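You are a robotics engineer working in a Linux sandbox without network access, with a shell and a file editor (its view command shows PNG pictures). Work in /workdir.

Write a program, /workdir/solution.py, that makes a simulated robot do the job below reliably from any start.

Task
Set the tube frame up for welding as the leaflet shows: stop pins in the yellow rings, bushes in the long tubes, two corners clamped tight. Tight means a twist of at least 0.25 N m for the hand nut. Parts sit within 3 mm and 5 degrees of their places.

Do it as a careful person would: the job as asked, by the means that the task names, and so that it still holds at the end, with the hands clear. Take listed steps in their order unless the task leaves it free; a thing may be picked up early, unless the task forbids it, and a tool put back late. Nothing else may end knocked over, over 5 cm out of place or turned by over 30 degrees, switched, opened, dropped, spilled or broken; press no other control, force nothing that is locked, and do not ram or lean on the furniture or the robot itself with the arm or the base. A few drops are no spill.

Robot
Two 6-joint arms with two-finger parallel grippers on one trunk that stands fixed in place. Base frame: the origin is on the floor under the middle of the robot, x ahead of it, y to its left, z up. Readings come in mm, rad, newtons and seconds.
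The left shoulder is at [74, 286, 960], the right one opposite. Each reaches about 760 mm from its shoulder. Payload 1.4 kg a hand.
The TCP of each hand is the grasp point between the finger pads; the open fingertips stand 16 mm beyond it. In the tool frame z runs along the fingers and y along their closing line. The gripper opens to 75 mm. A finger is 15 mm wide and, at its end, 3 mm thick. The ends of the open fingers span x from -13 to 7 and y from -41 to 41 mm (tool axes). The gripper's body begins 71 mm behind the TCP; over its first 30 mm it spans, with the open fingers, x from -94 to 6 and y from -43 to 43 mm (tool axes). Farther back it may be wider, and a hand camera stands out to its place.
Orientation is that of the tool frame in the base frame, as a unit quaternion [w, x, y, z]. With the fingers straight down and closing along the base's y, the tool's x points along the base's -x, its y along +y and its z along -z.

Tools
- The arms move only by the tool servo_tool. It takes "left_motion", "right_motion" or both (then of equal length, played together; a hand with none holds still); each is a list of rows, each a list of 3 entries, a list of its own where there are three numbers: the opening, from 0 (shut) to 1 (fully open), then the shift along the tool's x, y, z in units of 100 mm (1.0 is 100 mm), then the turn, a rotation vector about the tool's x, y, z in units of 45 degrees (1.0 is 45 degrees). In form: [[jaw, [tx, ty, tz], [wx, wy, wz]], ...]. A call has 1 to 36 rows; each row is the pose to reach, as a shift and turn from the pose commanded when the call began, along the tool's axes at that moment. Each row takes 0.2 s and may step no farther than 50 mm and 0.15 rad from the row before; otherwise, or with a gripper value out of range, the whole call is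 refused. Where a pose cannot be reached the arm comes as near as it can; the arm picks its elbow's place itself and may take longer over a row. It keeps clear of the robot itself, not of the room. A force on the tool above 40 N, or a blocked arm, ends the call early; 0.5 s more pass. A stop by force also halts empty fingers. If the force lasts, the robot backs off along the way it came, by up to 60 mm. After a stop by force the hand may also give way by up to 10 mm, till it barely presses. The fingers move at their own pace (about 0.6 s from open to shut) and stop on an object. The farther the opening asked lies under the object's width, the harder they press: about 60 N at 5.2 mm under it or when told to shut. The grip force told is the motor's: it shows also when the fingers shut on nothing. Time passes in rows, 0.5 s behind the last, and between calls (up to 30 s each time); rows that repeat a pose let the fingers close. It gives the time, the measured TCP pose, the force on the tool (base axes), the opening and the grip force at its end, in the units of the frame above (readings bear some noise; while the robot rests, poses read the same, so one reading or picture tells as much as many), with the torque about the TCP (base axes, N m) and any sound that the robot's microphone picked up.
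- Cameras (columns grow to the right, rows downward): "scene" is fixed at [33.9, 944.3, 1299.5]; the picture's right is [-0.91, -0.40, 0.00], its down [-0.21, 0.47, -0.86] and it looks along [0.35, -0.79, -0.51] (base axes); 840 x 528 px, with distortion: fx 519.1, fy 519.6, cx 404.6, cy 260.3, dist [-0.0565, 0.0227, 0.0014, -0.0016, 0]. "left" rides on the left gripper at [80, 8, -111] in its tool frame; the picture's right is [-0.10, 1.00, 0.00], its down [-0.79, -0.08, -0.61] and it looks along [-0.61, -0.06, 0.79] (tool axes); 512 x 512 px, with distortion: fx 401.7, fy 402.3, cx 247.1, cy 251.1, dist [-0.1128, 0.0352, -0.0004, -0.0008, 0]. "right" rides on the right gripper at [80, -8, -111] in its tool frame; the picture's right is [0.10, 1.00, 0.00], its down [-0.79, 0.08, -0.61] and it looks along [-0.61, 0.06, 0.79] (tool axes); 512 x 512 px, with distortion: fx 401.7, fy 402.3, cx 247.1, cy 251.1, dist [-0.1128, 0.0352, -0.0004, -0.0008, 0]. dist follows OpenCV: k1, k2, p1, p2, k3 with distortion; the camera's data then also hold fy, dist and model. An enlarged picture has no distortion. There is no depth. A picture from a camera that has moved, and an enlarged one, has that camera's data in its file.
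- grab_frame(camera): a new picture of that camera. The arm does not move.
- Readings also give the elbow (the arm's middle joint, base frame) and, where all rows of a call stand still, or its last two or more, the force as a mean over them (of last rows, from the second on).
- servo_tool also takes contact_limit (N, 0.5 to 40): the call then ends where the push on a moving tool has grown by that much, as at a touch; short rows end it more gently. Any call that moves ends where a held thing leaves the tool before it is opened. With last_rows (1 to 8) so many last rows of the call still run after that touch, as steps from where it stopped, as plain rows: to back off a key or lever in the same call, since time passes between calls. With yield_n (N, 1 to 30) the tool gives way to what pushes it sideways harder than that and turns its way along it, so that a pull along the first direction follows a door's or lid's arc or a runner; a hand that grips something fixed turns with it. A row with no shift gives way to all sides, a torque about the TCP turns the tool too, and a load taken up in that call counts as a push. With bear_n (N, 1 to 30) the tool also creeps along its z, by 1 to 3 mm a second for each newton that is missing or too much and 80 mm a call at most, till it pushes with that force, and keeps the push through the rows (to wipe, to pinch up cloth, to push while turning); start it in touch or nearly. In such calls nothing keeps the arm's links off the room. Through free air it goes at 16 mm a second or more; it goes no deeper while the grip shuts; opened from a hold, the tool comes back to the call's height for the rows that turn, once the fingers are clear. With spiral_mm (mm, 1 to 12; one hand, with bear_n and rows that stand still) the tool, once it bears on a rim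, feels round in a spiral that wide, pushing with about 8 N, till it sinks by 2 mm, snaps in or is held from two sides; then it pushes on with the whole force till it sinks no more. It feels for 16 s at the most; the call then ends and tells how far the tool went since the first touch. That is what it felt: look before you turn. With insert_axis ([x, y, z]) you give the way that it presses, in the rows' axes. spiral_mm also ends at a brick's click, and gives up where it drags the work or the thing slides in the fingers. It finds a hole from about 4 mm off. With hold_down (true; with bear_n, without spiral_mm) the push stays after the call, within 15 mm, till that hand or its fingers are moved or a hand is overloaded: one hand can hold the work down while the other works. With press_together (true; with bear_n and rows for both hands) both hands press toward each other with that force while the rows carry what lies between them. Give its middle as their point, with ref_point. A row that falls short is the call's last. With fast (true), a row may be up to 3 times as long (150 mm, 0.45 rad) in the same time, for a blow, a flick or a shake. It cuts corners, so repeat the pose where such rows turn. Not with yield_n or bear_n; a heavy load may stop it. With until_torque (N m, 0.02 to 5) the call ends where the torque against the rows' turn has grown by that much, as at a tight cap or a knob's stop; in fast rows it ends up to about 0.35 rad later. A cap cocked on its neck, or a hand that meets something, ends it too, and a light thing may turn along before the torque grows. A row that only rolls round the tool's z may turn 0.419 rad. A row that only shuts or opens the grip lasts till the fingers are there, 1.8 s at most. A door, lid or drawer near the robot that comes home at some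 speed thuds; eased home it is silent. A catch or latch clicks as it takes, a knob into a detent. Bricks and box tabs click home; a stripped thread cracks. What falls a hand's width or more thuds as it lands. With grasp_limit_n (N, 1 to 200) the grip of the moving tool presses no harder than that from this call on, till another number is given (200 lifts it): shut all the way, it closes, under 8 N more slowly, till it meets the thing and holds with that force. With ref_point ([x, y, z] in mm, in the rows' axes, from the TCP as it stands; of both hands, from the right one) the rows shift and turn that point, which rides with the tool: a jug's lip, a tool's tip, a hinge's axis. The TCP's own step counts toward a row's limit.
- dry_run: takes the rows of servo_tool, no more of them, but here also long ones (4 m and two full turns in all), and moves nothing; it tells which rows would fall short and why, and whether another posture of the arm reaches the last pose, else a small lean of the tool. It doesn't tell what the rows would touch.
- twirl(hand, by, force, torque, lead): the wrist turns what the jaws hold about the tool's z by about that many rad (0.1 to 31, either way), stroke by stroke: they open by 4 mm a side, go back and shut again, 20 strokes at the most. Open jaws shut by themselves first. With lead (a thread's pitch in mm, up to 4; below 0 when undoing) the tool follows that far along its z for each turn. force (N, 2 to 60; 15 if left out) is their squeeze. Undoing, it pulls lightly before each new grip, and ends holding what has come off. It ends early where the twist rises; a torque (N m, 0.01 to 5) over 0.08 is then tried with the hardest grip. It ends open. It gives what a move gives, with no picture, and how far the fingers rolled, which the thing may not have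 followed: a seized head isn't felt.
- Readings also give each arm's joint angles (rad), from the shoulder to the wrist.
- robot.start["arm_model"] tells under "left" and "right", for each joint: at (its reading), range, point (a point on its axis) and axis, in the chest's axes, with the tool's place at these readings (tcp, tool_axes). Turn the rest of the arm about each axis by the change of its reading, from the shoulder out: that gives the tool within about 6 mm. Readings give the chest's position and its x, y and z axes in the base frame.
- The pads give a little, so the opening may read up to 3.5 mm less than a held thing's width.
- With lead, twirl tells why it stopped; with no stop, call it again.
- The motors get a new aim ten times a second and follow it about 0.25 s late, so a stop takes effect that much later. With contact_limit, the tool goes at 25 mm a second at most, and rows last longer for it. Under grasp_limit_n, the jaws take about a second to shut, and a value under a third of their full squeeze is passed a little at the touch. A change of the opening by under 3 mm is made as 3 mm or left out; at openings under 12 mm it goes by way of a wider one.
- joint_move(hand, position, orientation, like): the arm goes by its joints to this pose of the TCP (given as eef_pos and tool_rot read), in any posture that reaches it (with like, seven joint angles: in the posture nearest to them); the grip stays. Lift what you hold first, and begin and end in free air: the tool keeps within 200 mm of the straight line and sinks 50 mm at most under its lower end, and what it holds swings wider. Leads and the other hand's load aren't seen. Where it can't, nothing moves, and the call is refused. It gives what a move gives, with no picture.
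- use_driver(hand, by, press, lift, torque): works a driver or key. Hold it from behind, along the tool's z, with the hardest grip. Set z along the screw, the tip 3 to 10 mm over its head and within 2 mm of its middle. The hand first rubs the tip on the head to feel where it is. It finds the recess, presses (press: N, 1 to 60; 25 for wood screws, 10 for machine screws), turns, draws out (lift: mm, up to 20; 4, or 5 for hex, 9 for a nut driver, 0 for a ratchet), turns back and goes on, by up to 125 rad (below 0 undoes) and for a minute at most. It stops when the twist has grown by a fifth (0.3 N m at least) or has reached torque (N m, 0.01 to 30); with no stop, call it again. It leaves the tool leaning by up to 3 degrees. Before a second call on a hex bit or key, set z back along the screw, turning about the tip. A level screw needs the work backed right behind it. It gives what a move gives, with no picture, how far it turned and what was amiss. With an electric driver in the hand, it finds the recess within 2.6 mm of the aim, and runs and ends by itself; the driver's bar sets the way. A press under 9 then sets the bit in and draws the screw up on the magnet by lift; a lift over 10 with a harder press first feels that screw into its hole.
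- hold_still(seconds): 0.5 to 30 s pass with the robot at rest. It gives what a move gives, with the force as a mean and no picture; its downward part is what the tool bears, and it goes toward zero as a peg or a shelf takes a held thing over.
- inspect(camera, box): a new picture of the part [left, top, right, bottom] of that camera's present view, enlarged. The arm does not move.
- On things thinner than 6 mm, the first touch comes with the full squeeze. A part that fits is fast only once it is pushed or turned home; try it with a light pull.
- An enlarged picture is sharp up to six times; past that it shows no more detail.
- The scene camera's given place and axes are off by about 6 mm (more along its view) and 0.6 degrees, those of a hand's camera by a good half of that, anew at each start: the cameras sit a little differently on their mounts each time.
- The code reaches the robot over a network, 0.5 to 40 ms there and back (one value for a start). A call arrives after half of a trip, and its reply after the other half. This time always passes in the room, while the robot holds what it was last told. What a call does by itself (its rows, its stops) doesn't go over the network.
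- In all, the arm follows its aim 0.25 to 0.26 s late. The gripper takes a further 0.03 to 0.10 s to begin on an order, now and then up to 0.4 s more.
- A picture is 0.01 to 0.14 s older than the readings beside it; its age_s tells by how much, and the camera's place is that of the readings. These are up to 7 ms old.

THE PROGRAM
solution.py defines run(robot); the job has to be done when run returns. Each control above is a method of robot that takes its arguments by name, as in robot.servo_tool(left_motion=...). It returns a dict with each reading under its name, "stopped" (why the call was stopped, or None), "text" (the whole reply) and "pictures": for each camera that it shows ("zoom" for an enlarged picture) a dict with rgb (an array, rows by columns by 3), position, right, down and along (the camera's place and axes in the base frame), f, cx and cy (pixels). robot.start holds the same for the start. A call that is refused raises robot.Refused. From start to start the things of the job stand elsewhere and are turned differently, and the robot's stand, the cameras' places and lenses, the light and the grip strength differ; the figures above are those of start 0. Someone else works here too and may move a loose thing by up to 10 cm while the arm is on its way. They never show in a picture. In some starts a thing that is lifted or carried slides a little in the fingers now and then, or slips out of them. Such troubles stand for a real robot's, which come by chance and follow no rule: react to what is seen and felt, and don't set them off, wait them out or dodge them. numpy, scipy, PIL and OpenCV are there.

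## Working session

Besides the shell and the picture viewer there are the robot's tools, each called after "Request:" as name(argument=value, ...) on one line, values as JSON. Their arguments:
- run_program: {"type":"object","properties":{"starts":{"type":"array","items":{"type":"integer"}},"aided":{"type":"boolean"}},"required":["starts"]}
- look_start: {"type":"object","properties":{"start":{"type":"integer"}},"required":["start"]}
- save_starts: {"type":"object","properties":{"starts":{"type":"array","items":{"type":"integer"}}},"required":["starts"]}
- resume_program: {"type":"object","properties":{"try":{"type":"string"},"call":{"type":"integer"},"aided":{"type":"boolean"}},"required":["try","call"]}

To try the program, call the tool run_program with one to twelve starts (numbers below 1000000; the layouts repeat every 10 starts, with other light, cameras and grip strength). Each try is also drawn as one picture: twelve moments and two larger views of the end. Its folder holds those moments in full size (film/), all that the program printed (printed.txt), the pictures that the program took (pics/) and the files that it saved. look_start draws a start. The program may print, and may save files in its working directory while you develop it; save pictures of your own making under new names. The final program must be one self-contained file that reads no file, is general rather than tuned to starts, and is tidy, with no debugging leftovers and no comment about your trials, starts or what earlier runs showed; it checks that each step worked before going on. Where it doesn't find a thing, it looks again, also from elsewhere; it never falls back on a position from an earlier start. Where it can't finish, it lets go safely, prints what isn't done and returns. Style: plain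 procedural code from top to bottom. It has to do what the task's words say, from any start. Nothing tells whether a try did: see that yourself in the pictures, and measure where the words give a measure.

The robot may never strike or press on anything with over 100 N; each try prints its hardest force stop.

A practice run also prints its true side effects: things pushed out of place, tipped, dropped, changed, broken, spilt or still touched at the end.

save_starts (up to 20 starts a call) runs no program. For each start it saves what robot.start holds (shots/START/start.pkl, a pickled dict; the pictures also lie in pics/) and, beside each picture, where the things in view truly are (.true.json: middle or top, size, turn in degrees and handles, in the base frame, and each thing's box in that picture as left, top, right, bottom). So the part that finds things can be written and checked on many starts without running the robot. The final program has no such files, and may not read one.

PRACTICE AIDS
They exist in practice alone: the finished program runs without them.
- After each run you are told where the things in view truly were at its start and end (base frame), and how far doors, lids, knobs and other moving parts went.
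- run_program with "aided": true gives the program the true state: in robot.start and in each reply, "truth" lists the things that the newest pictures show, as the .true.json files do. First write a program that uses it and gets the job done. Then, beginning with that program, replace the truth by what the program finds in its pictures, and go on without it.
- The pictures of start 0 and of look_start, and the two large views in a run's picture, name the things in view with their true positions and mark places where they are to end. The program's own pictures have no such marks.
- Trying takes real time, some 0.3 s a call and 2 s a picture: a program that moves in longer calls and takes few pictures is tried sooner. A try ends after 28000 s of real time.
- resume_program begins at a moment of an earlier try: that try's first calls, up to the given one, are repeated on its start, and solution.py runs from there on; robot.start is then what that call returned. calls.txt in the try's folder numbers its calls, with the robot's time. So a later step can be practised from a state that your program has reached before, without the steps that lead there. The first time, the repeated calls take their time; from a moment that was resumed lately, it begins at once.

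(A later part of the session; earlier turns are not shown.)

```bash
cd /workdir; cat src/p0_head.py src/p2_shapes.py src/p4_fit.py
```

```text
"""Set a tube frame up for welding on a hole plate, with two soft arms and their hand cameras.

Lengths are in mm, angles in rad unless they are named degrees, poses are 4 x 4 matrices.
The world frame lies in the middle of the plate's top, x away from the robot, y along the plate.
"""
import functools
import itertools

import cv2
import numpy as np
from scipy.optimize import least_squares
from scipy.spatial.transform import Rotation

DEG = np.pi / 180
X, Y, Z = np.eye(3)
STATE = {}


# ---------------------------------------------------------------- poses

def turn(vector):
    vector = np.asarray(vector, float)
    T = np.tile(np.eye(4), vector.shape[:-1] + (1, 1))
    T[..., :3, :3] = Rotation.from_rotvec(vector.reshape(-1, 3)).as_matrix().reshape(vector.shape + (3,))
    return T


def spin(axis, angle):
    return turn(np.multiply.outer(angle, axis))


def shift(vector):
    vector = np.asarray(vector, float)
    T = np.tile(np.eye(4), vector.shape[:-1] + (1, 1))
    T[..., :3, 3] = vector
    return T


def inverse(T):
    return np.linalg.inv(T)


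def carry(T, points):
    return np.asarray(points, float) @ np.swapaxes(T[..., :3, :3], -1, -2) + T[..., None, :3, 3]


def pose_of(step):
    return shift(step[..., :3]) @ turn(step[..., 3:])


def step_of(T):
    rotation = Rotation.from_matrix(T[..., :3, :3].reshape(-1, 3, 3)).as_rotvec()
    return np.concatenate([T[..., :3, 3], rotation.reshape(T.shape[:-2] + (3,))], -1)


def length(vectors):
    return np.linalg.norm(vectors, axis=-1)


def unit(vector):
    return vector / (length(vector) + 1e-9)


def yaw_of(T):
    return np.arctan2(T[1, 0], T[0, 0])


def about(place, angle):
    """The turn about the vertical through the place."""
    return shift(place) @ spin(Z, angle) @ shift(-place)


def downward(place, yaw, lean=0.0):
    """Tool pose with the fingers down, leaning towards the direction yaw, the camera behind them."""
    return shift(place) @ spin(Z, yaw) @ spin(Y, np.pi - lean)


# ---------------------------------------------------------------- shapes

TABLE = -34.0
TALLEST = TABLE + 41
GRID = np.array([(x, y, 0) for x in range(-100, 101, 50) for y in range(-150, 151, 50)], float)
RINGED = np.array([(abs(x), abs(y)) in ((50, 150), (100, 100)) for x, y, _ in GRID])
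STUDS = np.array([(50, -100, 0), (-50, 100, 0)], float)
STUD_TOP, PITCH = 60.0, 1.5
BRIGHT, STEEL = np.ones(3) / 3, np.zeros(3)


def circle(radius, z, count=32):
    angle = np.arange(count) * 2 * np.pi / count
    return np.stack([radius * np.cos(angle), radius * np.sin(angle), np.full(count, float(z))], 1)


def lathe(*profile):
    return np.vstack([circle(radius, z) for radius, z in profile])


def box(xs, ys, zs):
    return np.array(list(itertools.product(xs, ys, zs)), float)


def tube_shape(half, holed):
    """A mitred square tube along x, its long side towards +y. Faces run anticlockwise seen from outside."""
    top = np.array([(half, 12.5, 12.5), (-half, 12.5, 12.5), (25 - half, -12.5, 12.5), (half - 25, -12.5, 12.5)])
    bottom = top * [1, 1, -1]
    faces = [(top, Z), (np.array([top[1], top[0], bottom[0], bottom[1]]), Y),
             (np.array([top[3], top[2], bottom[2], bottom[3]]), -Y)]
    faces += [(circle(8, 12.5)[::-1], Z)] * holed
    return dict(solids=[np.vstack([top, bottom])], faces=faces, tint=STEEL, hue=None, period=360,
                rests=[(0, 12.5), (90, 12.5), (-90, 12.5)])


def nut_solids():
    lobe = lathe((8, -0.8), (8, 13), (7, 14)) + [13, 0, 0]
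    return [lathe((11, -15), (11, -1)), lathe((18.3, -1), (18.3, 13), (12, 15))] + list(
        carry(spin(Z, np.arange(6) * np.pi / 3), lobe))


def leaflet_shape():
    edge, rise = box((0,), (-211, 211), (0,)), np.array([150, 0, 260])
    strips = [np.vstack([edge + rise * k / 20, edge + rise * (k + 1) / 20]) for k in range(20)]
    return dict(solids=strips, seen=[np.vstack([edge, edge + rise])], faces=[], tint=BRIGHT, period=360, rests=[(0, 6)])


# solids are convex; tint weighs the colours so that the part stands out from its surroundings; faces are brighter
# than what borders them when they look up; rests are (roll in degrees, height of the origin); period is the turn,
# in degrees, after which the upright part looks the same; shank is the length that sinks into a hole.
SHAPES = {
    'pin': dict(solids=[lathe((6.4, -20.5), (7.85, -18), (7.85, -1.5)), lathe((12, -1.5), (12, 16.5), (9.5, 20.5))],
                faces=[(circle(9.5, 20.5), Z), (circle(6.4, -20.5), -Z)], tint=STEEL, hue=None, period=0, shank=19,
                rests=[(0, 20.5), (90, 12), (180, 20.5)]),
    'bush': dict(solids=[lathe((6.4, -19), (7.85, -16.5), (7.85, 4)), lathe((12, 4), (12, 18), (11, 19))],
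                 faces=[(circle(4, 19)[::-1], Z)], tint=np.array([.5, .5, -1]), hue=43, period=0, shank=23,
                 rests=[(0, 19), (79, 11), (180, 19)]),
    'washer': dict(solids=[lathe((13, -4.05), (13, 4.05))], tint=STEEL, hue=None, period=0,
                   faces=[(circle(13, 4.05), Z), (circle(5.2, 4.5)[::-1], Z)], rests=[(0, 4.5), (90, 13)]),
    'bar': dict(solids=[box((-50, 50), (-11, 11), (-7, 7))], faces=[(circle(5.6, 7)[::-1], Z)],
                tint=np.array([1., -1, 0]), hue=22, period=180, rests=[(0, 7), (90, 11)]),
    'nut': dict(solids=nut_solids(), faces=[], tint=np.array([1., -1, 0]), hue=2, period=60,
                rests=[(0, 15), (90, 19.3), (60, 17.1), (180, 15)]),
    'long tube': tube_shape(137, True),
    'short tube': tube_shape(87, False),
    'rack': dict(solids=[box((-117, 117), (-45, 45), (-15, 15))], extras=[box((-137, 137), (-13, 13), (-5,))],
                 faces=[], tint=np.array([-1., 0, 1]), hue=213, period=180, rests=[(0, 15)]),
    'leaflet': leaflet_shape(),
}

# A finger's cross-sections from its tip: tool z, its back edge's x, its thickness. Its front edge lies at x = 7.
FINGER = np.array([(16, -5, 3), (9, -13, 3.5), (1, -20, 5), (-12, -30, 6.5), (-31, -45, 13), (-43, -58, 19),
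                   (-52, -75, 23), (-56, -95, 24), (-70, -95, 26)], float)


def finger_solids(width):
    slices = [box((back, 7), (width / 2, width / 2 + thick), (z,)) for z, back, thick in FINGER]
    return [np.vstack(pair) * [1, side, 1] for side in (1, -1) for pair in zip(slices, slices[1:])]


# ---------------------------------------------------------------- heights of the scene

CORNER, CELLS = np.array([-450.0, -800.0]), (1600, 950)


def part(kind, T, **more):
    return dict(kind=kind, T=T, placed=False, **more)


def solids_of(thing):
    return [carry(thing['T'], solid) for solid in SHAPES[thing['kind']]['solids']]


def raise_to(heights, solid):
    corners = np.round((solid[:, :2] - CORNER) * 16).astype(np.int32)
    cv2.fillConvexPoly(heights, cv2.convexHull(corners), float(solid[:, 2].max()), shift=4)


def height_map(things, without=()):
    """The height of whatever stands at each square millimetre."""
    solids = [box((-127.5, 127.5), (-177.5, 177.5), (0,))] + [circle(5, STUD_TOP) + stud for stud in STUDS]
    solids.append(carry(STATE['floor'], box((-200, 172), (-400, 400), (842,))))
    for thing in things:
        if not any(thing is other for other in without):
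            solids += solids_of(thing) + [carry(thing['T'], extra) for extra in SHAPES[thing['kind']].get('extras', [])]
    heights = np.full(CELLS, TABLE, np.float32)
    for solid in sorted(solids, key=lambda solid: solid[:, 2].max()):
        raise_to(heights, solid)
    return heights


def height_at(heights, points):
    cells = (points[..., :2] - CORNER + 0.5).astype(int)
    return heights[cells[..., 1].clip(0, CELLS[0] - 1), cells[..., 0].clip(0, CELLS[1] - 1)]


# ---------------------------------------------------------------- finding parts by their outlines

def spread_along(view, loop, spacing):
    """Points at even steps in the picture round a closed loop, and the way the loop runs at each."""
    loop = np.vstack([loop, loop[:1]])
    runs = np.diff(pixels(view, loop), axis=0)
    ends = np.r_[0, np.cumsum(length(runs) + 1e-6)]
    at = np.linspace(0, ends[-1], int(np.clip(ends[-1] / spacing, 10, 160)), endpoint=False) + 0.01
    points = np.stack([np.interp(at, ends, column) for column in loop.T], 1)
    runs = runs[np.searchsorted(ends, at).clip(1, len(runs)) - 1]
    return points, np.stack([runs[:, 1], -runs[:, 0]], 1) / (length(runs)[:, None] + 1e-9)


def in_sight(view, points, heights):
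    towards = view['camera'][:3, 3] - points
    sight = points + np.multiply.outer(np.arange(2, 80, 3), towards / length(towards)[..., None])
    return (sight[..., 2] > height_at(heights, sight) - 0.5).all(0)


def outline(view, kind, T, heights=None):
    """Points on the part's edges as the view shows them, their outward normals and the tint that falls there."""
    shape = SHAPES[kind]
    spacing = max(2.5, view['K'][0, 0] * 2.0 / length(T[:3, 3] - view['camera'][:3, 3]))
    found = []
    solids = [carry(T, solid) for solid in shape.get('seen', shape['solids'])]
    flats = [pixels(view, solid).astype(np.float32) for solid in solids]
    orders = [cv2.convexHull(flat, returnPoints=False)[:, 0] for flat in flats]
    for index, (solid, order) in enumerate(zip(solids, orders)):
        points, normals = spread_along(view, solid[order], spacing)
        beside, keep = pixels(view, points) + normals, np.ones(len(points), bool)
        for other in range(len(solids)):
            if other != index:
                corners = flats[other][orders[other]]
                runs, to = np.roll(corners, -1, 0) - corners, beside[:, None] - corners
                keep &= (runs[:, 0] * to[..., 1] - runs[:, 1] * to[..., 0] < 0).any(1)
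        found.append((points[keep], normals[keep], np.tile(shape['tint'], (keep.sum(), 1))))
    for loop, normal in shape['faces']:
        towards = view['camera'][:3, 3] - carry(T, loop).mean(0)
        if towards @ T[:3, :3] @ normal > 0.1 * length(towards):
            points, normals = spread_along(view, carry(T, loop), spacing)
            found.append((points, -normals, np.tile(BRIGHT * shape['tint'].any(), (len(points), 1))))
    points, normals, tints = (np.vstack(column) for column in zip(*found))
    keep = visible(view, pixels(view, points)) & ((points - view['camera'][:3, 3]) @ view['camera'][:3, 2] > 30)
    if heights is not None:
        keep &= in_sight(view, points, heights)
    return points[keep], normals[keep], tints[keep], keep.mean()


def fall(steps, tints):
    """Colour steps as drops of their tints; where the tint is nil, a step of any kind counts."""
    return np.where(tints.any(-1), (steps * tints).sum(-1), length(steps) / 3 ** 0.5)


def contrast(view, uv, normals, tints, gap):
    """How clear an edge of the right kind and direction lies at each point: about 1 for a clear one."""
    inner, outer = colours_at(view, uv - gap * normals), colours_at(view, uv + gap * normals)
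    drop, light = fall(inner - outer, tints), (inner + outer) @ BRIGHT / 2
    if tints.any():
        return np.clip(drop / (0.26 * light + 3), -0.5, 1)
    runs = gap * normals[:, ::-1] * [1, -1]
    along = fall(colours_at(view, uv - runs) - colours_at(view, uv + runs), tints)
    noise = view['grain'] + 0.01 * light + 0.1
    return np.clip((1.15 * drop ** 2 - 1.8 * along ** 2) / (drop ** 2 + noise ** 2), -0.4, 1.1)


def match(view, kind, T, heights=None):
    """The share of the outline that lies on sharp edges in the view, and the share of it that the view can show."""
    points, normals, tints, shown = outline(view, kind, T, heights)
    if len(points) < 8:
        return 0.0, 0.0
    return float(np.mean(contrast(view, pixels(view, points), normals, tints, 1.3))), shown


def edge_misses(view, kind, T, nudges, reach, heights):
    """Per outline point: how it moves with each nudge of the part, how far off the nearest edge lies within the
    reach, and the weight of that."""
    points, normals, tints, _ = outline(view, kind, T, heights)
    if len(points) < 8:
        return np.zeros((0, len(nudges) + 2))
    uv, offsets = pixels(view, points), np.linspace(-reach, reach, 21)
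    colours = colours_at(view, uv[:, None] + normals[:, None] * offsets[:, None], cv2.INTER_CUBIC)
    falls = fall(-np.gradient(colours, offsets, axis=1), tints[:, None])
    miss, slope = steepest(falls, offsets, 1 - 0.5 * (offsets / reach) ** 2)
    trust = np.clip(slope / (0.05 * colours.mean((1, 2)) + 1), 0, 1) ** 2 * min(1, 30 / len(points)) / 0.1
    return np.c_[((pixels(view, carry(nudges, points)) - uv) * normals).sum(-1).T, miss, trust]


def refine(views, kind, T, frame, spread, heights=None, reaches=(5, 3, 2, 2)):
    """Fit the outline to the edges. spread gives the doubt of T along and about the axes of frame."""
    spread, step, start = np.array(spread, float), np.zeros(6), inverse(frame) @ T
    for reach in reaches:
        nudges = frame @ pose_of((step + 0.01 * np.eye(6)) * spread) @ start @ inverse(T)
        rows = np.vstack([edge_misses(view, kind, T, nudges, reach, heights) for view in views])
        effect, miss, trust, change = rows[:, :6] / 0.01, rows[:, 6], rows[:, 7], np.zeros(6)
        for scale in np.array([1, 0.5, 0.3, 0.2, 0.2]) * reach:
            weight = trust / (1 + ((miss - effect @ change) / scale) ** 2) ** 2
            change = np.linalg.solve((effect.T * weight) @ effect + np.eye(6), effect.T @ (weight * miss) - step)
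        step = step + change
        T = frame @ pose_of(step * spread) @ start
    return T
```

```bash
cd /workdir; cat src/p5_search.py src/p8_look.py
```

```text
BEARERS = ('rack', 'long tube', 'short tube')


def radius_of(kind):
    return length(np.vstack(SHAPES[kind]['solids'])[:, :2]).max()


def best_views(views, kind, T, heights, count=3):
    views = [view for view in views if length(view['camera'][:3, 3] - T[:3, 3]) < 700
             and abs(pixels(view, T[None, :3, 3]) - 280).max() < 400]
    worth = np.array([outline(view, kind, T, heights)[3] / length(view['camera'][:3, 3] - T[:3, 3]) ** 2
                      for view in views])
    return [views[index] for index in np.argsort(-worth)[:count] if worth[index] > 0.12 * worth.max()]


def slide(views, kind, T, offsets, step, heights):
    """The best of the poses that the offsets make of T, and how well it fits all the views."""
    total, count = np.zeros(len(offsets)), 10.0
    for view in views:
        points, normals, tints, _ = outline(view, kind, T, heights)
        if len(points):
            every = slice(None, None, 1 + len(points) // 70)
            uv = pixels(view, points[every] + offsets[:, None])
            gap = max(1.5, 0.8 * step * view['K'][0, 0] / length(view['camera'][:3, 3] - T[:3, 3]))
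            total += (contrast(view, uv, normals[every], tints[every], gap) * visible(view, uv)).sum(1)
            count += uv.shape[1]
    return total.max() / count, shift(offsets[total.argmax()]) @ T


def square(radius, step, first=X, second=Y):
    line = np.arange(-round(radius / step), round(radius / step) + 1) * step
    return (line[:, None, None] * first + line[:, None] * second).reshape(-1, 3)


def doubt_of(kind, T, across, height):
    """The spread for a part that rests on something and may be shifted and turned on it."""
    round_part = SHAPES[kind]['period'] == 0 and abs(T[2, 2]) > 0.9
    return [across, across, height, 1e-4, 1e-4, 1e-4 if round_part else 3 / radius_of(kind)]


def spot_again(view, thing):
    """Like locate for one close view, which may be a flat one: there a wrong height looks like a long way off."""
    kind, T, heights = thing['kind'], thing['T'], height_map(STATE['things'], [thing])
    ray = unit(T[:3, 3] - view['camera'][:3, 3])
    across = unit(np.cross(ray, Z))
    up = np.cross(across, ray)
    T = slide([view], kind, T, square(8, 2, across, up * [1, 1, 0.3] / (up ** 2 @ [1, 1, 0.3])), 2, heights)[1]
    T = refine([view], kind, T, shift(T[:3, 3]), doubt_of(kind, T, 2, 1.1), heights)
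    return match(view, kind, T, heights)[0], T


def ends_fit(views, thing):
    """How well the ends and the hole of a long part fit. Its sides fit no worse when it has slid along its length."""
    kind, T, fits = thing['kind'], thing['T'], [np.ones(4)]
    for view in views if span_of(kind) else []:
        points, normals, tints, _ = outline(view, kind, T, height_map(STATE['things'], [thing]))
        uv = pixels(view, points)
        runs = pixels(view, points + T[:3, 0]) - uv
        crosswise = abs((runs * normals).sum(1)) > 0.3 * length(runs)
        fits.append(contrast(view, uv[crosswise], normals[crosswise], tints[crosswise], 2))
    return np.concatenate(fits).mean()


def locate(views, kind, guesses, radius, heights):
    """The part's pose near one of the guesses, each a (bonus, pose), and its score of about 1 for a clear fit."""
    views = best_views(views, kind, guesses[0][1], heights)
    if not views:
        return 0.0, guesses[0][1]
    slid = sorted(((bonus, *slide(views, kind, T, square(radius, 3), 3, heights)) for bonus, T in guesses),
                  key=lambda found: -found[0] - found[1])
    results = []
    for bonus, _, T in slid[:4]:
        fits = [refine([view], kind, T, shift(T[:3, 3]), doubt_of(kind, T, 2.5, 0.7), heights) for view in views]
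        scores, shown = np.array([match(view, kind, fit, heights) for view, fit in zip(views, fits)]).T
        best = fits[np.argmax(scores * np.minimum(shown, 0.7) - 0.03 * np.arange(len(fits)))]
        best[2, 3] = T[2, 3]
        results.append((bonus + scores @ shown / (shown.sum() + 0.08), bonus, best))
    score, bonus, T = max(results, key=lambda found: found[0])
    return score - bonus, T


def ways_to_rest(kind, spot, yaw, support):
    """Guesses for a part seen at the spot; yaw is known for long parts only. Rare ways have a malus."""
    shape, guesses = SHAPES[kind], []
    rests = shape['rests'] + [(0, shape['rests'][0][1] - shape['shank'])] if 'shank' in shape and support > TABLE \
        else shape['rests']
    for roll, middle in rests:
        if radius_of(kind) > 40:
            yaws = yaw + np.add.outer([0, np.pi][:shape['period'] // 180], np.array([-4, 0, 4]) / radius_of(kind))
        else:
            yaws = np.arange(0, max(shape['period'], 1) if roll % 180 == 0 else 360, 15) * DEG
        bonus = 0 if roll == 0 or ('shank' in shape and roll < 180) else -0.08
        guesses += [(bonus, shift([*spot[:2], support + middle]) @ spin(Z, angle) @ spin(X, roll * DEG))
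                    for angle in yaws.ravel()]
    return guesses


def propped(kind, T, heights):
    """The pose in which a long part comes to rest on what lies beneath it, when it is let down over T."""
    pitch, roll, _ = box(range(-42, 43, 2), range(-40, 41, 5), (0,)).T * DEG
    side = np.pi / 2 * round(np.arctan2(T[2, 1], T[2, 2]) / (np.pi / 2))
    poses = shift(T[:3, 3]) @ spin(Z, yaw_of(T)) @ spin(Y, pitch) @ spin(X, side + roll)
    lifts = overlap(heights, poses, part_points(kind), 0)
    return shift(lifts.min() * Z) @ poses[lifts.argmin()]


def locate_propped(views, kind, spot, yaw, heights):
    """Like locate, for a long part that has fallen across something."""
    finds = []
    for flip, (roll, _) in itertools.product(range(0, SHAPES[kind]['period'], 180), SHAPES[kind]['rests']):
        T = shift(spot) @ spin(Z, yaw + flip * DEG) @ spin(X, roll * DEG)
        near = best_views(views, kind, T, None, 4)
        if not near:
            return 0.0, T
        for radius in (21, 9):
            T = slide(near, kind, propped(kind, T, heights), square(radius, 3), 3, heights)[1]
        T = refine(near, kind, T, T, [4, 3, 3, 0.15, 0.06, 0.04], heights, (8, 6, 4, 3, 2))
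        finds.append(locate(near, kind, [(0, T)], 3, heights))
    return max(finds, key=lambda found: found[0])


def likeness(rgb, seen, kind):
    """How much each cell of a top view, 3 mm wide, looks like the part."""
    shape, grey = SHAPES[kind], rgb @ BRIGHT
    hue, colourful, _ = cv2.split(cv2.cvtColor(np.maximum(rgb, 1), cv2.COLOR_RGB2HSV))
    if shape['hue'] is not None:
        return np.exp(-(((hue - shape['hue'] + 180) % 360 - 180) / 14) ** 2) * np.clip(colourful * 5 - 1.5, 0, 1)
    kernel = cv2.getStructuringElement(cv2.MORPH_ELLIPSE, (17, 17))
    if kind == 'pin':
        ground = cv2.morphologyEx((grey * seen).astype(np.float32), cv2.MORPH_CLOSE, kernel)
        return np.clip((1 - grey / (ground + 1) - 0.1) / 0.3, 0, 1) * np.clip(4 - colourful * 7, 0, 1)
    ground = cv2.morphologyEx(np.where(seen, grey, 255).astype(np.float32), cv2.MORPH_OPEN, kernel)
    return np.clip((grey / (ground + 1) - 1.05) / 0.25, 0, 1) * np.clip(3 - colourful * 7, 0, 1)


def likely_spots(views, kind, heights, near, within, fallen=False):
    """Places whose look from above resembles the part, the best first, as (spot, yaw, support). A fallen part may
    lie at any height."""
    xs, ys = np.arange(-270, 420, 3.0), np.arange(-690, 690, 3.0)
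    cells = np.stack(np.broadcast_arrays(xs, ys[:, None], 0.0), -1)
    size, long_part, peaks = int(radius_of(kind) / 3) + 6, radius_of(kind) > 40, []
    cover = height_at(heights, cells)
    bearers = height_map([thing for thing in STATE['things'] if thing['kind'] in BEARERS])
    level = height_at(bearers, cells)
    for support in (TABLE, -17.0, 0.0, 13.0, 25.0) if fallen else (TABLE, 0.0, 25.0):
        fit_to_bear = (abs(level - support) < 6) & (cover < level + 2)
        if fallen:
            fit_to_bear = (cover < support + 26) & (support < widen(cover, size) + 3)
        fit_to_bear &= length(cells[..., :2] - near[:2]) < within
        if not fit_to_bear.any():
            continue
        top = support + (24 if 'shank' in SHAPES[kind] else 2 * SHAPES[kind]['rests'][0][1])
        total, weight = np.zeros(cells.shape[:2]), 0.02
        for view in views:
            uv, ray = pixels(view, cells + top * Z), view['camera'][:3, 3] - cells - top * Z
            seen = visible(view, uv) & (length(ray) < 700)
            if seen.any():
                worth = seen * (300 / length(ray)) ** 3
                like = likeness(colours_at(view, uv), seen, kind)
                if fallen and 'tube' in kind:
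                    like *= height_at(bearers, cells + ray * (25 - top) / ray[..., 2:]) < 20
                total, weight = total + worth * like, weight + worth
        picture = (total / weight).astype(np.float32)
        yaws = np.arange(0, np.pi, 5 / radius_of(kind)) if long_part else np.zeros(1)
        answers = []
        for yaw in yaws:
            stencil = np.zeros((2 * size + 1,) * 2, np.float32)
            corners = carry(spin(Z, yaw), np.vstack(SHAPES[kind]['solids']))[:, :2] / 3 + size
            cv2.fillConvexPoly(stencil, cv2.convexHull(np.round(corners).astype(np.int32)), 1)
            rim = cv2.dilate(stencil, np.ones((9, 9))) - cv2.dilate(stencil, np.ones((3, 3)))
            stencil = stencil / stencil.sum() - 0.7 * rim / rim.sum()
            if kind == 'washer':
                stencil[size - 1:size + 2, size - 1:size + 2] -= 0.5 / 9
            answers.append(cv2.filter2D(picture, -1, stencil))
        answer = np.max(answers, 0) * fit_to_bear
        answer[(cells[..., 0] < -215) | (abs(cells[..., 1]) > 620)] *= 0.4
        for _ in range(80):
            row, column = np.unravel_index(answer.argmax(), answer.shape)
            spot, worth = cells[row, column], answer[row, column]
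            if worth < 0.1:
                break
            peaks.append((worth, spot, yaws[np.argmax([a[row, column] for a in answers])], support if fallen else level[row, column]))
            answer[max(0, row - 6):row + 7, max(0, column - 6):column + 7] = 0
    return [peak[1:] for peak in sorted(peaks, key=lambda peak: -peak[0])]


def discover(views, kind, wanted, near, within, sure):
    """Add up to the wanted number of clear finds of this kind to the things. Gives the doubtful ones, best first.
    A find counts for less at a place that a close look has shown to be empty."""
    things, finds, doubtful = STATE['things'], [], []
    heights = height_map(things)
    for spot, yaw, support in likely_spots(views, kind, heights, near, within)[:70 if kind == 'pin' else 20]:
        if height_at(heights, spot) > support + 8:
            continue
        score, T = locate(views, kind, ways_to_rest(kind, spot, yaw, support), 21, heights)
        score -= 0.08 * sum(length(place - T[:3, 3]) < 14 for place in STATE['empty'])
        thing = part(kind, T, score=score)
        sunk = height_at(heights, T[:3, 3]) - np.vstack(solids_of(thing))[:, 2].min()
        if score < 0.55 or not -4 < sunk < 4 + SHAPES[kind].get('shank', 0) * (support > TABLE and T[2, 2] > 0.9):
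            continue
        if score < sure:
            finds.append(thing)
            continue
        things.append(thing)
        heights, wanted = height_map(things), wanted - 1
        if not wanted:
            return []
    for thing in sorted(finds, key=lambda thing: -thing['score']):
        beneath = height_at(height_map(things + doubtful), carry(thing['T'], 0.7 * part_points(kind)))
        if np.median(beneath) < thing['T'][2, 3] + (5 if 'shank' in SHAPES[kind] else 2):
            doubtful.append(thing)
    return doubtful


def mitre_misfits(views, tube, following, slides, heights):
    """For each pair of slides of two tubes along their lengths: how badly that fits the dark gap at their corner."""
    ends = [carry(one['T'], SHAPES[one['kind']]['solids'][0][corners]).mean(0)
            for one, corners in ((tube, [0, 3]), (following, [1, 2]))]
    across = unit((tube['T'] + following['T'])[:3, 0])
    first, second = slides[:, None] / 2 ** 0.5, (ends[1] - ends[0]) @ across + slides / 2 ** 0.5
    offsets, misfits = np.arange(-11, 11.1, 0.25), 2 * (first - second).clip(0) ** 2
    points = ends[0] + np.outer(offsets, across) + np.outer(np.arange(-11, 12, 2), np.cross(Z, across))[:, None]
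    for view in views:
        uv, blur = pixels(view, points), 1.3 * length(view['camera'][:3, 3] - ends[0]) / view['K'][0, 0]
        rows = (visible(view, uv) & in_sight(view, points, heights))[:, 16:-16].all(1)
        if rows.sum() > 2:
            grey = np.median(colours_at(view, uv[rows]) @ BRIGHT, 0)
            dark = 1 - grey / cv2.morphologyEx(grey[None], cv2.MORPH_CLOSE, np.ones((1, 41), np.uint8))[0]
            opens, closes = (np.tanh((offsets - edge[..., None]) / blur) for edge in (first, second))
            gap = (opens - closes).clip(0) / 2
            depth = np.clip(gap @ dark / ((gap ** 2).sum(-1) + 1e-9), 0.45, 0.9)
            misfits = misfits + ((dark - depth[..., None] * gap)[..., 12:-12] ** 2).sum(-1) / blur
    return misfits


def fit_mitres(views, tubes):
    """In the closed frame a tube's end looks like its neighbour's, so the four are slid to fit the gaps together."""
    tubes = sorted(tubes, key=lambda tube: -yaw_of(tube['T']))
    for tube in tubes:
        tube['T'] = tube['T'] @ shift(inverse(tube['T'])[0, 3] * X)
    slides, heights = np.arange(-7.5, 7.6, 0.3), height_map(STATE['things'], tubes)
    a, b, c, d = (np.float32(mitre_misfits(views, tube, following, slides, heights) + 0.001 * slides ** 2)
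                  for tube, following in zip(tubes, tubes[1:] + tubes[:1]))
    totals = a[:, :, None, None] + b[:, :, None] + c + d.T[:, None, None]
    for tube, index in zip(tubes, np.unravel_index(totals.argmin(), totals.shape)):
        tube['T'] = tube['T'] @ shift(slides[index] * X)


def find_leaflet(views):
    T = shift([220, 0, TABLE + 6])
    views = best_views(views, 'leaflet', T, None, 6)
    for radius, step, yaws in ((130, 12, np.arange(-28, 29, 4)), (12, 3, np.arange(-3, 4))):
        score, T = max((slide(views, 'leaflet', T @ spin(Z, yaw * DEG), square(radius, step), step, None)
                        for yaw in yaws), key=lambda found: found[0])
    return [part('leaflet', T, score=score)] if score > 0.4 else []




# ---------------------------------------------------------------- looking about

PARTS = {'rack': 1, 'long tube': 2, 'short tube': 2, 'bar': 2, 'nut': 2, 'bush': 2, 'washer': 2, 'pin': 8}


def snap(hand):
    arm = STATE[hand]
    picture = STATE['robot'].grab_frame(camera=hand)['pictures'][hand]
    view = make_view(hand, picture, arm['read'], drive(hand), arm['width'])
    log_view(view)  # DBG
    return view


def look(hand):
    """A new view, set right by the plate where that shows. With an empty hand it also refines the arm's errors."""
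    view = snap(hand)
    before = view['camera']  # DBG
    sighting = sight_plate(view, view['camera'], 0.7)
    if sighting: say('sight', step_of(mount(hand) @ inverse(before) @ view['camera'] @ inverse(mount(hand))) / [1, 1, 1, DEG, DEG, DEG])  # DBG
    if sighting and not STATE[hand]['held']:
        STATE[hand]['sightings'].append(sighting)
        calibrate(hand)
    return view


def lookouts(hand, clearance):
    """Many tool poses from which the hand may take a picture."""
    low, high = [-1.5, 170, -170, -0.6, -0.5, -1.7], [1.5, 680, 130, 1.0, 0.5, 1.7]
    bearing, radius, height, pitch, side, roll = np.random.default_rng(0).uniform(low, high, (9000, 6)).T
    tools = arm_base(hand, STATE[hand]['errors']) @ spin(Z, bearing) @ shift(np.c_[radius, 0 * radius, height]) \
        @ spin(Y, np.pi - pitch) @ spin(X, side) @ spin(Z, roll)
    places = carry(inverse(STATE['floor']), tools[:, :3, 3])
    apart = length(places[:, :2] + [-60, 300 * SIDE[hand]])
    tools = tools[(strain(hand, tools) < 0.1) & (places[:, 0] > 230) & (apart > 340)]
    heights = widen(height_map(STATE['things']), 30).clip(TALLEST - 10)
    return tools[overlap(heights, tools, np.vstack([BODY, finger_points(0, 0)[::4]]), clearance) < 0]


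def visibility(hand, tools, spots, heights, sharp):
    """From 0 to 1, how well the camera at each tool pose shows each spot; nearer than sharp is no better."""
    cameras = (tools @ mount(hand)).astype(np.float32)
    seen = carry(inverse(cameras), spots)
    across, down = (seen[..., k] / np.maximum(seen[..., 2], 1) for k in (0, 1))
    inside = (abs(across) < 0.56) & (down > -0.56) & (down < np.minimum(0.4, abs(across) * 1.2 - 0.22))
    rays = (cameras[:, None, :3, 3] - spots) / length(seen)[..., None]
    for distance in (22, 35, 55, 85, 130, 190):
        inside &= height_at(heights, spots + distance * rays) < spots[:, 2] + distance * rays[..., 2]
    return inside * np.clip(rays[..., 2] / 0.5 - 0.6, 0, 1) * np.minimum(1, sharp / length(seen)) ** 2


def look_over(spots, count, sharp=330, without=()):
    """Take views that together show the spots best, unlike the views taken lately for the same end."""
    heights = height_map(STATE['things'], without)
    poses = {hand: lookouts(hand, 30) for hand in SIDE}
    worth = np.vstack([visibility(hand, some, spots, heights, sharp) for hand in SIDE
                       for some in np.array_split(poses[hand], 20)])
    options = [(hand, T) for hand in SIDE for T in poses[hand]]
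    eyes = np.array([(T @ mount(hand))[:3, 3] for hand, T in options])
    ease = np.array([0.8 if STATE[hand]['parked'] and count < 4 else 1.0 for hand, _ in options])
    need, chosen = np.ones(len(spots)), []
    for _ in range(count):
        fresh = np.clip(length(eyes[:, None] - STATE['eyes'][-count - (10 if sharp < 250 else 3):]).min(1) / 90, 0.3, 1)
        best = np.argmax(worth @ need * ease * fresh)
        need *= 1 - 0.7 * worth[best]
        STATE['eyes'].append(eyes[best])
        chosen.append((options[best][0], joints_for(*options[best])))
    views = []
    for hand, q in sorted(chosen, key=lambda one: (STATE[one[0]]['parked'], one[0], -one[1][0] * SIDE[one[0]])):
        travel(hand, q, 0)
        views.append(look(hand))
    return views


def find_plate():
    """Find the plate and each arm's errors against it."""
    for hand in SIDE:
        jump(hand, polar(hand, 55, 270, 1000, 3))
    views = []
    for hand in SIDE:
        for pose in ((-15, 380, 1060, 28), (-48, 380, 1060, 28), (-35, 280, 1010, 3)):
            travel(hand, polar(hand, *pose), 0)
            views.append(snap(hand))
    middle = rough_plate(views)
    if middle is None:
        raise RuntimeError('the plate was not found')
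    STATE['floor'] = shift(-middle) @ STATE['floor']
    STATE['things'] = [part('leaflet', shift([130, y, TABLE])) for y in (-120, 120)]
    for hand in list(SIDE)[::-1]:
        tools = lookouts(hand, 55)
        worth = visibility(hand, tools, GRID, height_map([]), 260).sum(1)
        q = joints_for(hand, tools[worth > 0.45 * worth.max()])
        own = [view for view in views if view['hand'] == hand]
        for _ in range(3):
            chosen = [view['q'] for view in own]
            for _ in range(7):
                chosen.append(q[length(q[:, None] - chosen).min(1).argmax()])
            for pose in sorted(chosen[len(own):], key=lambda pose: pose[5]):
                travel(hand, pose, 0)
                own.append(snap(hand))
            STATE[hand].update(errors=ERROR_MEAN.copy(), sightings=[])
            if learn_errors(hand, own):
                break
        else:
            raise RuntimeError(f'the {hand} camera could not measure the plate')
        say(hand, len(STATE[hand]['sightings']), calibrate(hand), STATE[hand]['errors'][0] / DEG, STATE[hand]['errors'][4, :3])  # DBG
        views = [view for view in views if view['hand'] != hand] + own
    STATE['things'] = find_leaflet(views) or STATE['things']
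    return views


def table_spots(step):
    spots = box(np.arange(-220, 360, step), np.arange(-590, 591, step), (TABLE + 24,))
    spots[:, 2] = height_at(height_map(STATE['things']), spots) + 24
    return spots[spots[:, 2] < 55]


def missing(kind):
    return PARTS[kind] - sum(thing['kind'] == kind for thing in STATE['things'])


def search(kinds, views, near=np.zeros(3), within=np.inf):
    """Find the missing parts of these kinds in the views, looking closer at doubtful finds and taking more views."""
    spots = table_spots(min(36, within / 6))
    spots = spots[length(spots[:, :2] - near[:2]) < within]
    for attempt, sure in enumerate((0.8, 0.78, 0.76)):
        doubtful = [thing for kind in kinds if missing(kind)
                    for thing in discover(views, kind, missing(kind), near, within, sure)[:missing(kind) + 1]]
        if attempt == 2 or not any(missing(kind) for kind in kinds):
            break
        for thing in doubtful:
            views += look_over(thing['T'][:3, 3] + square(10, 10), 2, 200)
        if attempt or not doubtful:
            views += look_over(spots, 8 if within > 200 else 3, 260)
    for thing in doubtful:
        if thing['score'] > 0.62 and missing(thing['kind']):
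            STATE['things'].append(thing)
    places = [thing['T'][:2, 3] for thing in STATE['things']] + list(STATE.get('table', GRID[:, :2]))
    STATE['table'] = np.min(places, 0), np.max(places, 0)


def forget(thing):
    STATE['things'] = [other for other in STATE['things'] if other is not thing]


def review(sought, within):
    """Look over the region round the sought part's last place for it, and for any other that has left its place.
    If that place is its goal, it may well be there after all."""
    near, kinds = sought['T'][:3, 3], set()
    spots = near + square(10, 10)
    if misplacement(sought)[0] > 0.1:
        forget(sought)
        spots, kinds = table_spots(within / 6), {sought['kind']}
    views = look_over(spots[length(spots[:, :2] - near[:2]) < within], 3, 240, [sought])
    for thing in [thing for thing in STATE['things'] if thing['kind'] in GRIPS and not thing['placed']]:
        kind, T, heights = thing['kind'], thing['T'], height_map(STATE['things'], [thing])
        close = [view for view in views if length(view['camera'][:3, 3] - T[:3, 3]) < 380
                 and match(view, kind, T, heights)[1] > 0.5]
        if close and locate(close, kind, [(0, T)], 6, heights)[0] < 0.42:
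            say('GONE', kind, T[:3, 3])  # DBG
            forget(thing)
            kinds.add(kind)
    search([kind for kind in PARTS if kind in kinds], views, near, within + 60 * (len(kinds) > 1))
    say('REVIEWED', len(views), {kind: missing(kind) for kind in kinds}, [(t['kind'], round(t['score'], 2), t['T'][:3, 3].round(), t['T'][:3, 2].round(2)) for t in STATE['things'][-1:]])  # DBG


def take_stock():
    STATE.update(floor=shift([0, 0, -770]), things=[])
    for hand in SIDE:
        STATE[hand].update(errors=ERROR_MEAN.copy(), sightings=[])
    views = find_plate()
    views += look_over(table_spots(36), 16)
    search(list(PARTS), views)
```

```bash
cd /workdir; sed -n 1,330p src/p9_job.py
```

```text
# ---------------------------------------------------------------- taking and setting parts

WEIGHTS = {'pin': 1.1, 'bush': 0.7, 'washer': 0.3, 'nut': 0.4, 'bar': 2.2, 'short tube': 2.8, 'long tube': 4.6}
# Where to aim, beside the best guess, in the tries to get a part in.
PECKS = [(0, 0), (0, 0), (1.4, 0), (-1.4, 0), (0, 1.5), (0, -1.5), (2.6, 0), (-2.6, 0)]


def hover(hand, tool, points, least):
    """Joint angles above the tool pose, clear of everything. The wrist stands a little off, so that it has to
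    move on the way down and cannot stick beside its aim."""
    heights = widen(height_map(STATE['things'], [STATE[hand]['held']]), 18)
    q = joints_for(hand, shift(max(least, overlap(heights, tool, points, 16)) * Z) @ tool)
    return q + np.where(q >= joints_for(hand, tool), 1, -1) * [0, 0, 0, 0, 1.7 * DEG, 1.7 * DEG]


def as_arm_sees(view):
    """Takes poses found in the view into the frame in which the arm's model places the tool."""
    return true_tool(view['hand'], view['q'], view['drive']) @ mount(view['hand']) @ inverse(view['camera'])


def in_reach(hand, tool):
    q = joints_for(hand, tool)
    return abs(within_range(q) - q).max() < 1e-6


def sight_part(hand, thing):
    """Look at a part from close by. Gives what takes its former pose to the present one, as the arm sees it."""
    view, former = look(hand), thing['T']
    score, T = spot_again(view, thing)
    say('seen', thing['kind'], score, step_of(inverse(former) @ T)[3:] / DEG, T[:3, 3] - former[:3, 3])  # DBG
    if score < 0.5:
        T = former
    if thing['placed']:
        T = T @ shift((inverse(T) @ former)[0, 3] * X)
    thing['T'] = T
    gone = not thing['placed'] and (score < 0.5 or ends_fit([view], thing) < 0.65)
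    thing['T'] = shift((former[2, 3] - T[2, 3]) * Z) @ T
    if gone:
        STATE['empty'].append(former[:3, 3])
        raise RuntimeError(f"a {thing['kind']} is not where it should be")
    return as_arm_sees(view) @ T @ inverse(former)


def centred(grip, grasp):
    """The part's pose in the tool's frame once the fingers have squared it between them as the grasp has it."""
    grip = turn(np.cross(grip[:3, :3] @ grasp[:3, 1], Y)) @ grip
    grip[1, 3] = inverse(grasp)[1, 3]
    return grip


def bear(hand, share):
    """Let the command lead by what this share of the held part's weight will bend the joints; below 0, no longer."""
    arm = STATE[hand]
    weight = share * WEIGHTS[arm['held']['kind']] * Z
    arm['leads'] = arm['leads'] + pressing(hand, [arm['read']], arm['grip'][:3, 3], weight) - arm['read']


def close_on(move):
    """Look at the part once more and grasp it."""
    hand, thing, kind, gap = move['hand'], move['thing'], move['thing']['kind'], move['gaps'][0]
    arm, (grasp, _, width, rough) = STATE[hand], move['grasp']
    opening = width + 2 * gap
    travel(hand, hover(hand, move['taken'] @ grasp, np.vstack([BODY, finger_points(opening, 0)]), 40), opening)
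    taken = sight_part(hand, thing) @ move['taken']
    tool = taken @ grasp
    if not in_reach(hand, tool):
        raise RuntimeError(f'a {kind} is out of reach for this grasp')
    approach(hand, shift(27 * Z) @ tool, PAD, (gap / 3, 4), span_of(kind) / 2)
    glide(hand, [tool])
    if gap_to(hand, tool, PAD)[2] < -8:
        raise RuntimeError(f'the fingers did not get down beside a {kind}')
    trim(hand, tool, PAD, (1.6, 1), span_of(kind))
    set_jaw(hand, 0)
    say('closed', arm['width'], off(hand, tool))  # DBG
    if not (min(13, width - 4.5) if rough else width - 4.5) < arm['width'] < width + 2 + 2.5 * (rough or kind == 'nut'):
        raise RuntimeError(f'the fingers did not close on a {kind}')
    arm['grip'] = centred(inverse(tool_now(hand)) @ taken, grasp)


def take(move):
    hand, thing = move['hand'], move['thing']
    close_on(move)
    STATE[hand]['held'], thing['placed'] = thing, False
    bear(hand, 1)
    rise(hand, 40)


def nudge(move):
    """Grasp a long part where it lies and slide it into its place."""
    hand, thing, kind = move['hand'], move['thing'], move['thing']['kind']
    former, goal = thing['T'], nearest_goal(thing)
    way, angle = (goal - former)[:3, 3] * [1, 1, 0], turn_to(kind, former, goal)
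    close_on(move)
    tool, middle = tool_now(hand), STATE[hand]['grip'][:3, 3]
    say('  wanted', way[:2], angle / DEG)  # DBG
    shove(hand, shift(way) @ about(carry(tool, [middle])[0], angle) @ tool, middle, span_of(kind), WEIGHTS[kind])
    thing['T'] = goal
    relax(hand)
    set_jaw(hand, GRIPS[kind][0] + 2 * move['gaps'][0])
    rise(hand, 45)


def feel_grip(hand, view):
    """Correct the held part's pose in the hand by the view. That it has slid or turned between the pads is believed
    only if that fits much better."""
    arm = STATE[hand]
    kind, tool = arm['held']['kind'], view['camera'] @ inverse(mount(hand))
    T, frame, heights = tool @ arm['grip'], tool @ shift(PAD), height_map(STATE['things'], [arm['held']])
    spread = np.array([1, 0.25, 1, 0.002, 0.02 if span_of(kind) else 0.004, 0.003])
    fits = [(0, refine([view], kind, T, frame, spread, heights))]
    for drop, pitch in itertools.product((0, 4, 8), (0, -0.1, 0.1) if span_of(kind) else (0,)):
        slid = shift(-drop * Z) @ frame @ spin(Y, pitch) @ inverse(frame) @ T
        fits.append((0.15, refine([view], kind, slid, frame, [2, 0.25, 2, 0.002, 0.04, 0.003], heights, (8, 5, 3, 2))))
    score, fit = max([(0.5, T)] + [(match(view, kind, one, heights)[0] - malus, one) for malus, one in fits],
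                     key=lambda found: found[0])
    say('grip', match(view, kind, T, heights)[0], score, step_of(inverse(frame) @ fit @ inverse(T) @ frame)[[0, 1, 2, 4]] / [1, 1, 1, DEG])  # DBG
    arm['grip'] = inverse(tool) @ fit


def foot_of(kind):
    return -SHAPES[kind]['rests'][0][1] * Z


def placed(kind):
    return [thing for thing in STATE['things'] if thing['kind'] == kind and thing['placed']]


def depth_of(kind, move):
    """How far the part slides into, onto or between something until it rests at its place."""
    if 'shank' in SHAPES[kind]:
        return SHAPES[kind]['shank'] * (move['place'][2, 2] > 0.9)
    if 'tube' in kind:
        return 25 * move['final'] * (kind == 'short tube' or bool(placed('short tube')))
    return (STUD_TOP - move['place'][2, 3] - foot_of(kind)[2]) * move['final']


def dip(hand, tool, foot, span):
    """Aim the foot of the held part from just above its place in the tool pose, and let it down by the shoulder
    alone, so that the other joints keep the aim."""
    arm, above = STATE[hand], 5 + span / 12
    learn_leads(hand, glide(hand, [shift((above + 2) * Z) @ tool], 0.3, foot), 0.4, 0.2)
    swing = levers(hand, arm['read'], foot)[:, 1]
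    trim(hand, shift(above * swing / swing[2]) @ tool, foot, (0.7, 3), span, swing / swing[2])
    before = off(hand, tool, foot)  # DBG
    down = (gap_to(hand, tool, foot)[2] - 8) / swing[2] + arm['leads'][0, 1] - arm['command'][1] + arm['read'][1]
    play(hand, arm['command'] + np.outer([0.3, 0.5, 0.7, 0.85, 1], down * np.eye(6)[1]))
    say('  dip', before[:3], off(hand, tool, foot), (arm['command'] - arm['read']) / DEG)  # DBG


def seat(hand, tool, foot, depth):
    """Push the held part down towards its place for as long as it follows. Gives how far above that it stays.
    A leaning hand also pushes outward when it is sent down, so a part that sticks is pressed on plumb."""
    arm = STATE[hand]
    for _ in range(4):
        above = -gap_to(hand, tool, foot)[2]
        if above < 2:
            break
        glide(hand, [shift(-min(above + 2.5, 10 if above > depth - 5 else 30) * Z) @ tool_now(hand)], 0.25, foot)
        say('  pushed', off(hand, tool, foot), (STATE[hand]['command'] - STATE[hand]['read']) / DEG)  # DBG
        gap = gap_to(hand, tool, foot)
        if arm['held']['kind'] == 'washer' and -gap[2] > max(above - 3, 10) and length(gap[:2]) < 3:
            forces = np.array([-2 * Z, X - 3 * Z, Y - 4 * Z, -X - 4 * Z, -Y - 4 * Z, -4 * Z])
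            play(hand, arm['leads'].mean(0) + np.vstack([pressing(hand, [arm['read']], foot, one) for one in forces]))
            say('  PLUMB', off(hand, tool, foot), (STATE[hand]['command'] - STATE[hand]['read']) / DEG)  # DBG
        if -gap_to(hand, tool, foot)[2] > above - 3:
            break
    gap = gap_to(hand, tool, foot)
    return -gap[2] if length(gap[:2]) < 9 else np.inf


def circling(hand, middle, tool, angle):
    """Joint angles that take the tool by the angle round the vertical through middle."""
    share = np.linspace(0, 1, int(abs(angle) / DEG / 3) + 3)
    return joints_for(hand, about(middle, share * angle) @ tool)


def start_thread(hand):
    """Press the held nut on the stud on which it rests and turn it. True if it then stands a light pull."""
    arm, tool = STATE[hand], tool_now(hand)
    middle = (tool @ arm['grip'])[:3, 3]
    free = np.isfinite(strain(hand, about(middle, np.arange(36) * 10 * DEG) @ tool))
    angle = -np.clip(strokes_from(free)[0], 60, 170) * DEG
    steer(hand, pressing(hand, circling(hand, middle, tool, angle), arm['grip'][:3, 3], -4 * Z), 0.6)
    relax(hand)
    tool = tool_now(hand)
    say('  started', angle / DEG, (tool @ arm['grip'])[:3, 3] - middle, (arm['command'] - arm['read']) / DEG, arm['torque'])  # DBG
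    glide(hand, [shift(18 * Z) @ tool])
    say('  pulled', off(hand, tool), (arm['command'] - arm['read']) / DEG)  # DBG
    return tool_now(hand)[2, 3] < tool[2, 3] + 7


def insert(hand, left, seen, depth):
    """Slide the held part into its hole, onto its stud or between its neighbours. After each miss a picture tells
    how to aim better. left is its pose in the end, seen takes that into the arm's frame."""
    arm, kind = STATE[hand], STATE[hand]['held']['kind']
    mouth = shift(depth * Z) @ left
    target, aim = carry(mouth, [foot_of(kind)])[0], seen @ mouth
    ahead = unit((target - arm_base(hand, arm['errors'])[:3, 3]) * [1, 1, 0])
    for attempt, peck in enumerate(PECKS):
        foot = carry(arm['grip'], [foot_of(kind)])[0]
        tool = shift(peck[0] * ahead + peck[1] * np.cross(Z, ahead)) @ aim @ inverse(arm['grip'])
        if not in_reach(hand, tool):
            break
        dip(hand, tool, foot, span_of(kind) / 2)
        if kind != 'nut' and seat(hand, shift(-depth * Z) @ tool, foot, depth) < (5 if 'tube' in kind else depth - 10):
            return
        view = look(hand)
        feel_grip(hand, view)
        felt = carry(tool_now(hand) @ arm['grip'], [foot_of(kind)])[0]
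        shown = carry(view['camera'] @ inverse(mount(hand)) @ arm['grip'], [foot_of(kind)])[0]
        ray = unit(view['camera'][:3, 3] - shown)
        too_low = np.clip(np.clip(shown[2], target[2] - 2.5, target[2]) - shown[2], -3, 3)
        miss = (shown - target + too_low * ray * ray[2] / (0.24 + ray[2] ** 2)) * [1, 1, 0]
        news = np.clip(felt - miss - carry(aim, [foot_of(kind)])[0], [-3.5, -3.5, -0.5], 3.5)
        say('  MISS', attempt, miss[:2], shown[2] - target[2], 'news', news)  # DBG
        if kind == 'nut' and length(miss) < 2 + 0.4 * attempt and start_thread(hand):
            return
        aim = shift(0.65 * news) @ aim
        rise(hand, np.clip(target[2] - shown[2], 0, depth) + 14)
    raise RuntimeError(f'a {kind} would not go in')


def lay(hand, move, tool):
    """Set the held part down. A long tube comes down midway between the stud and the pins."""
    arm, kind = STATE[hand], STATE[hand]['held']['kind']
    foot = carry(arm['grip'], [foot_of(kind)])[0]
    if move['final']:
        tool = shift(-3.2 * move['place'][:3, 1] - 1.3 * X) @ tool
        for height, tolerance in ((68, 2.5), (31, 1.5)):
            approach(hand, shift(height * Z) @ tool, foot, (tolerance, 4), span_of(kind))
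    dip(hand, tool, foot, span_of(kind) * (1 if move['final'] else 0.5))
    if seat(hand, tool, foot, 0) > 12:
        raise RuntimeError(f'a {kind} did not come down at its place')


def between_mitres(place):
    """How far from its place a tube goes in best: a little outward, and midway between the tubes at its ends."""
    ends = [(np.sign(tube['T'][:3, 3] @ place[:3, 0]), tube) for tube in placed('long tube') + placed('short tube')
            if abs(tube['T'][:3, 1] @ place[:3, 1]) < 0.5]
    room = sum(side * (tube['T'][:3, 3] @ (side * place[:3, 0] - place[:3, 1])) for side, tube in ends) / 2
    return 1.4 * place[:3, 1] + np.clip(room, -1.5, 1.5) * place[:3, 0] * (len(ends) == 2)


def let_go(hand, opening):
    """Open the hand and lift it. A part that stands on one edge has to bear on that first, or the hand would spring
    up and throw it back. The finger under it is then drawn out."""
    arm, on_edge = STATE[hand], abs(tool_now(hand)[2, 1]) > 0.7
    if on_edge:
        play(hand, np.linspace(arm['command'], pressing(hand, [arm['read']], PAD, -2 * Z)[0], 7)[1:])
    elif span_of(arm['held']['kind']) or arm['held']['kind'] == 'nut':
        relax(hand)
    bear(hand, -1)
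    arm['held'] = None
    set_jaw(hand, opening)
    if on_edge:
        glide(hand, [tool_now(hand) @ shift(-32 * Z)])
    rise(hand, 45)


def put(move):
    """Bring the held part to its place, let it go and see that it is there."""
    hand = move['hand']
    arm = STATE[hand]
    thing, kind = arm['held'], arm['held']['kind']
    depth = depth_of(kind, move)
    left = shift(between_mitres(move['place'])) @ move['left'] if depth and 'tube' in kind else move['left']
    travel(hand, hover(hand, left @ inverse(arm['grip']), hand_points(hand), depth + 25))
    view = look(hand)
    if not move['grasp']['rough']:
        feel_grip(hand, view)
    if depth:
        insert(hand, left, as_arm_sees(view), depth)
    else:
        lay(hand, move, as_arm_sees(view) @ left @ inverse(arm['grip']))
    thing['T'] = move['place'].copy()
    if kind == 'nut':
        thing['T'][:3, :3] = spin(Z, yaw_of(tool_now(hand) @ arm['grip']))[:3, :3]
    let_go(hand, move['grasp']['width'] + 2 * move['gaps'][1])
    score, T = spot_again(look(hand), thing)
    say('PUT', kind, score, step_of(inverse(thing['T']) @ T)[3:] / DEG, T[:3, 3] - thing['T'][:3, 3])  # DBG
    if score < (0.7 if move['grasp']['rough'] else 0.45):
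        raise RuntimeError(f'a {kind} is not where it was left')
    if not depth or span_of(kind):
        thing['T'] = shift((thing['T'][2, 3] - T[2, 3]) * Z) @ T
    thing['placed'] = move['final']


def drag(plan):
    """Hook the shut fingers behind the part and draw it along."""
    hand, thing, stroke, weight = plan['hand'], plan['thing'], plan['stroke'], WEIGHTS[plan['thing']['kind']]
    end = drawn(thing['T'], plan['touch'], plan['way'])[-1]
    STATE['drags'].append((thing['T'][:3, 3], unit(plan['way']), plan['depth']))
    travel(hand, hover(hand, stroke[0], np.vstack([BODY, finger_points(0, 0)]), plan['depth'] + 30), 0)
    stroke = shift(gap_between(sight_part(hand, thing) @ stroke[0], stroke[0], TIP)) @ stroke
    approach(hand, shift((plan['depth'] + 7) * Z) @ stroke[0], TIP, (1.5, 3))
    glide(hand, [stroke[0]], 0.2, TIP)
    say('  touch', off(hand, stroke[0], TIP), (STATE[hand]['command'] - STATE[hand]['read']) / DEG)  # DBG
    path = joints_for(hand, np.concatenate([line(start, stop) for start, stop in zip(stroke, stroke[1:])]))
    down = -(0.9 + weight / 2 if plan['borne'] else 0.3) * Z
    forward = (0.6 * weight + 0.4 * length(down)) * unit(plan['way'])
    steer(hand, np.vstack([pressing(hand, path[:1], TIP, down), pressing(hand, path, TIP, down + forward)]), 0.15)
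    say('  drawn', gap_to(hand, stroke[-1], TIP), (STATE[hand]['command'] - STATE[hand]['read']) / DEG)  # DBG
    relax(hand)
    rise(hand, 45)
    thing['T'] = shift(-0.15 * plan['way']) @ end
    review(thing, 130)
    say('  DRAGGED', *[np.r_[t['T'][:3, 3], yaw_of(t['T']) / DEG, t['T'][:3, 2]] for t in STATE['things'][-1:] + [dict(T=end)]])  # DBG


# ---------------------------------------------------------------- screwing the nuts down

def plan_strokes(nut):
    """The hand and grasp that turn the nut best, and the yaws of the nut between which they can."""
    grasps, plans = grasps_of('nut')['tool'], []
    tools = (shift(nut['T'][:3, 3]) @ spin(Z, np.arange(36) * 10 * DEG))[:, None] @ grasps
    roomy = room_for(tools.reshape(-1, 4, 4), GRIPS['nut'][0] + 6, surroundings([nut])).reshape(36, -1) < 2
    for hand in SIDE:
        free = roomy & (np.maximum(strain(hand, tools), strain(hand, shift(45 * Z) @ tools)) < 1.2)
        strokes = (strokes_from(free) - 10) // 60 * 60
        worth = strokes + 100 * grasps[:, 2, 2] ** 2 - 10 * STATE[hand]['parked'] - 5 * strain(hand, tools).clip(0, 9)
        first, grasp = np.unravel_index(worth.argmax(), worth.shape)
        last = first * 10 - 5 - strokes[first, grasp]
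        plans.append((worth.max(), hand, grasps[grasp], first * 10 * DEG, last * DEG))
    return max(plans, key=lambda plan: plan[0])[1:]


def sight_nut(hand, nut):
    """Measure the nut's height and turn on its stud."""
```

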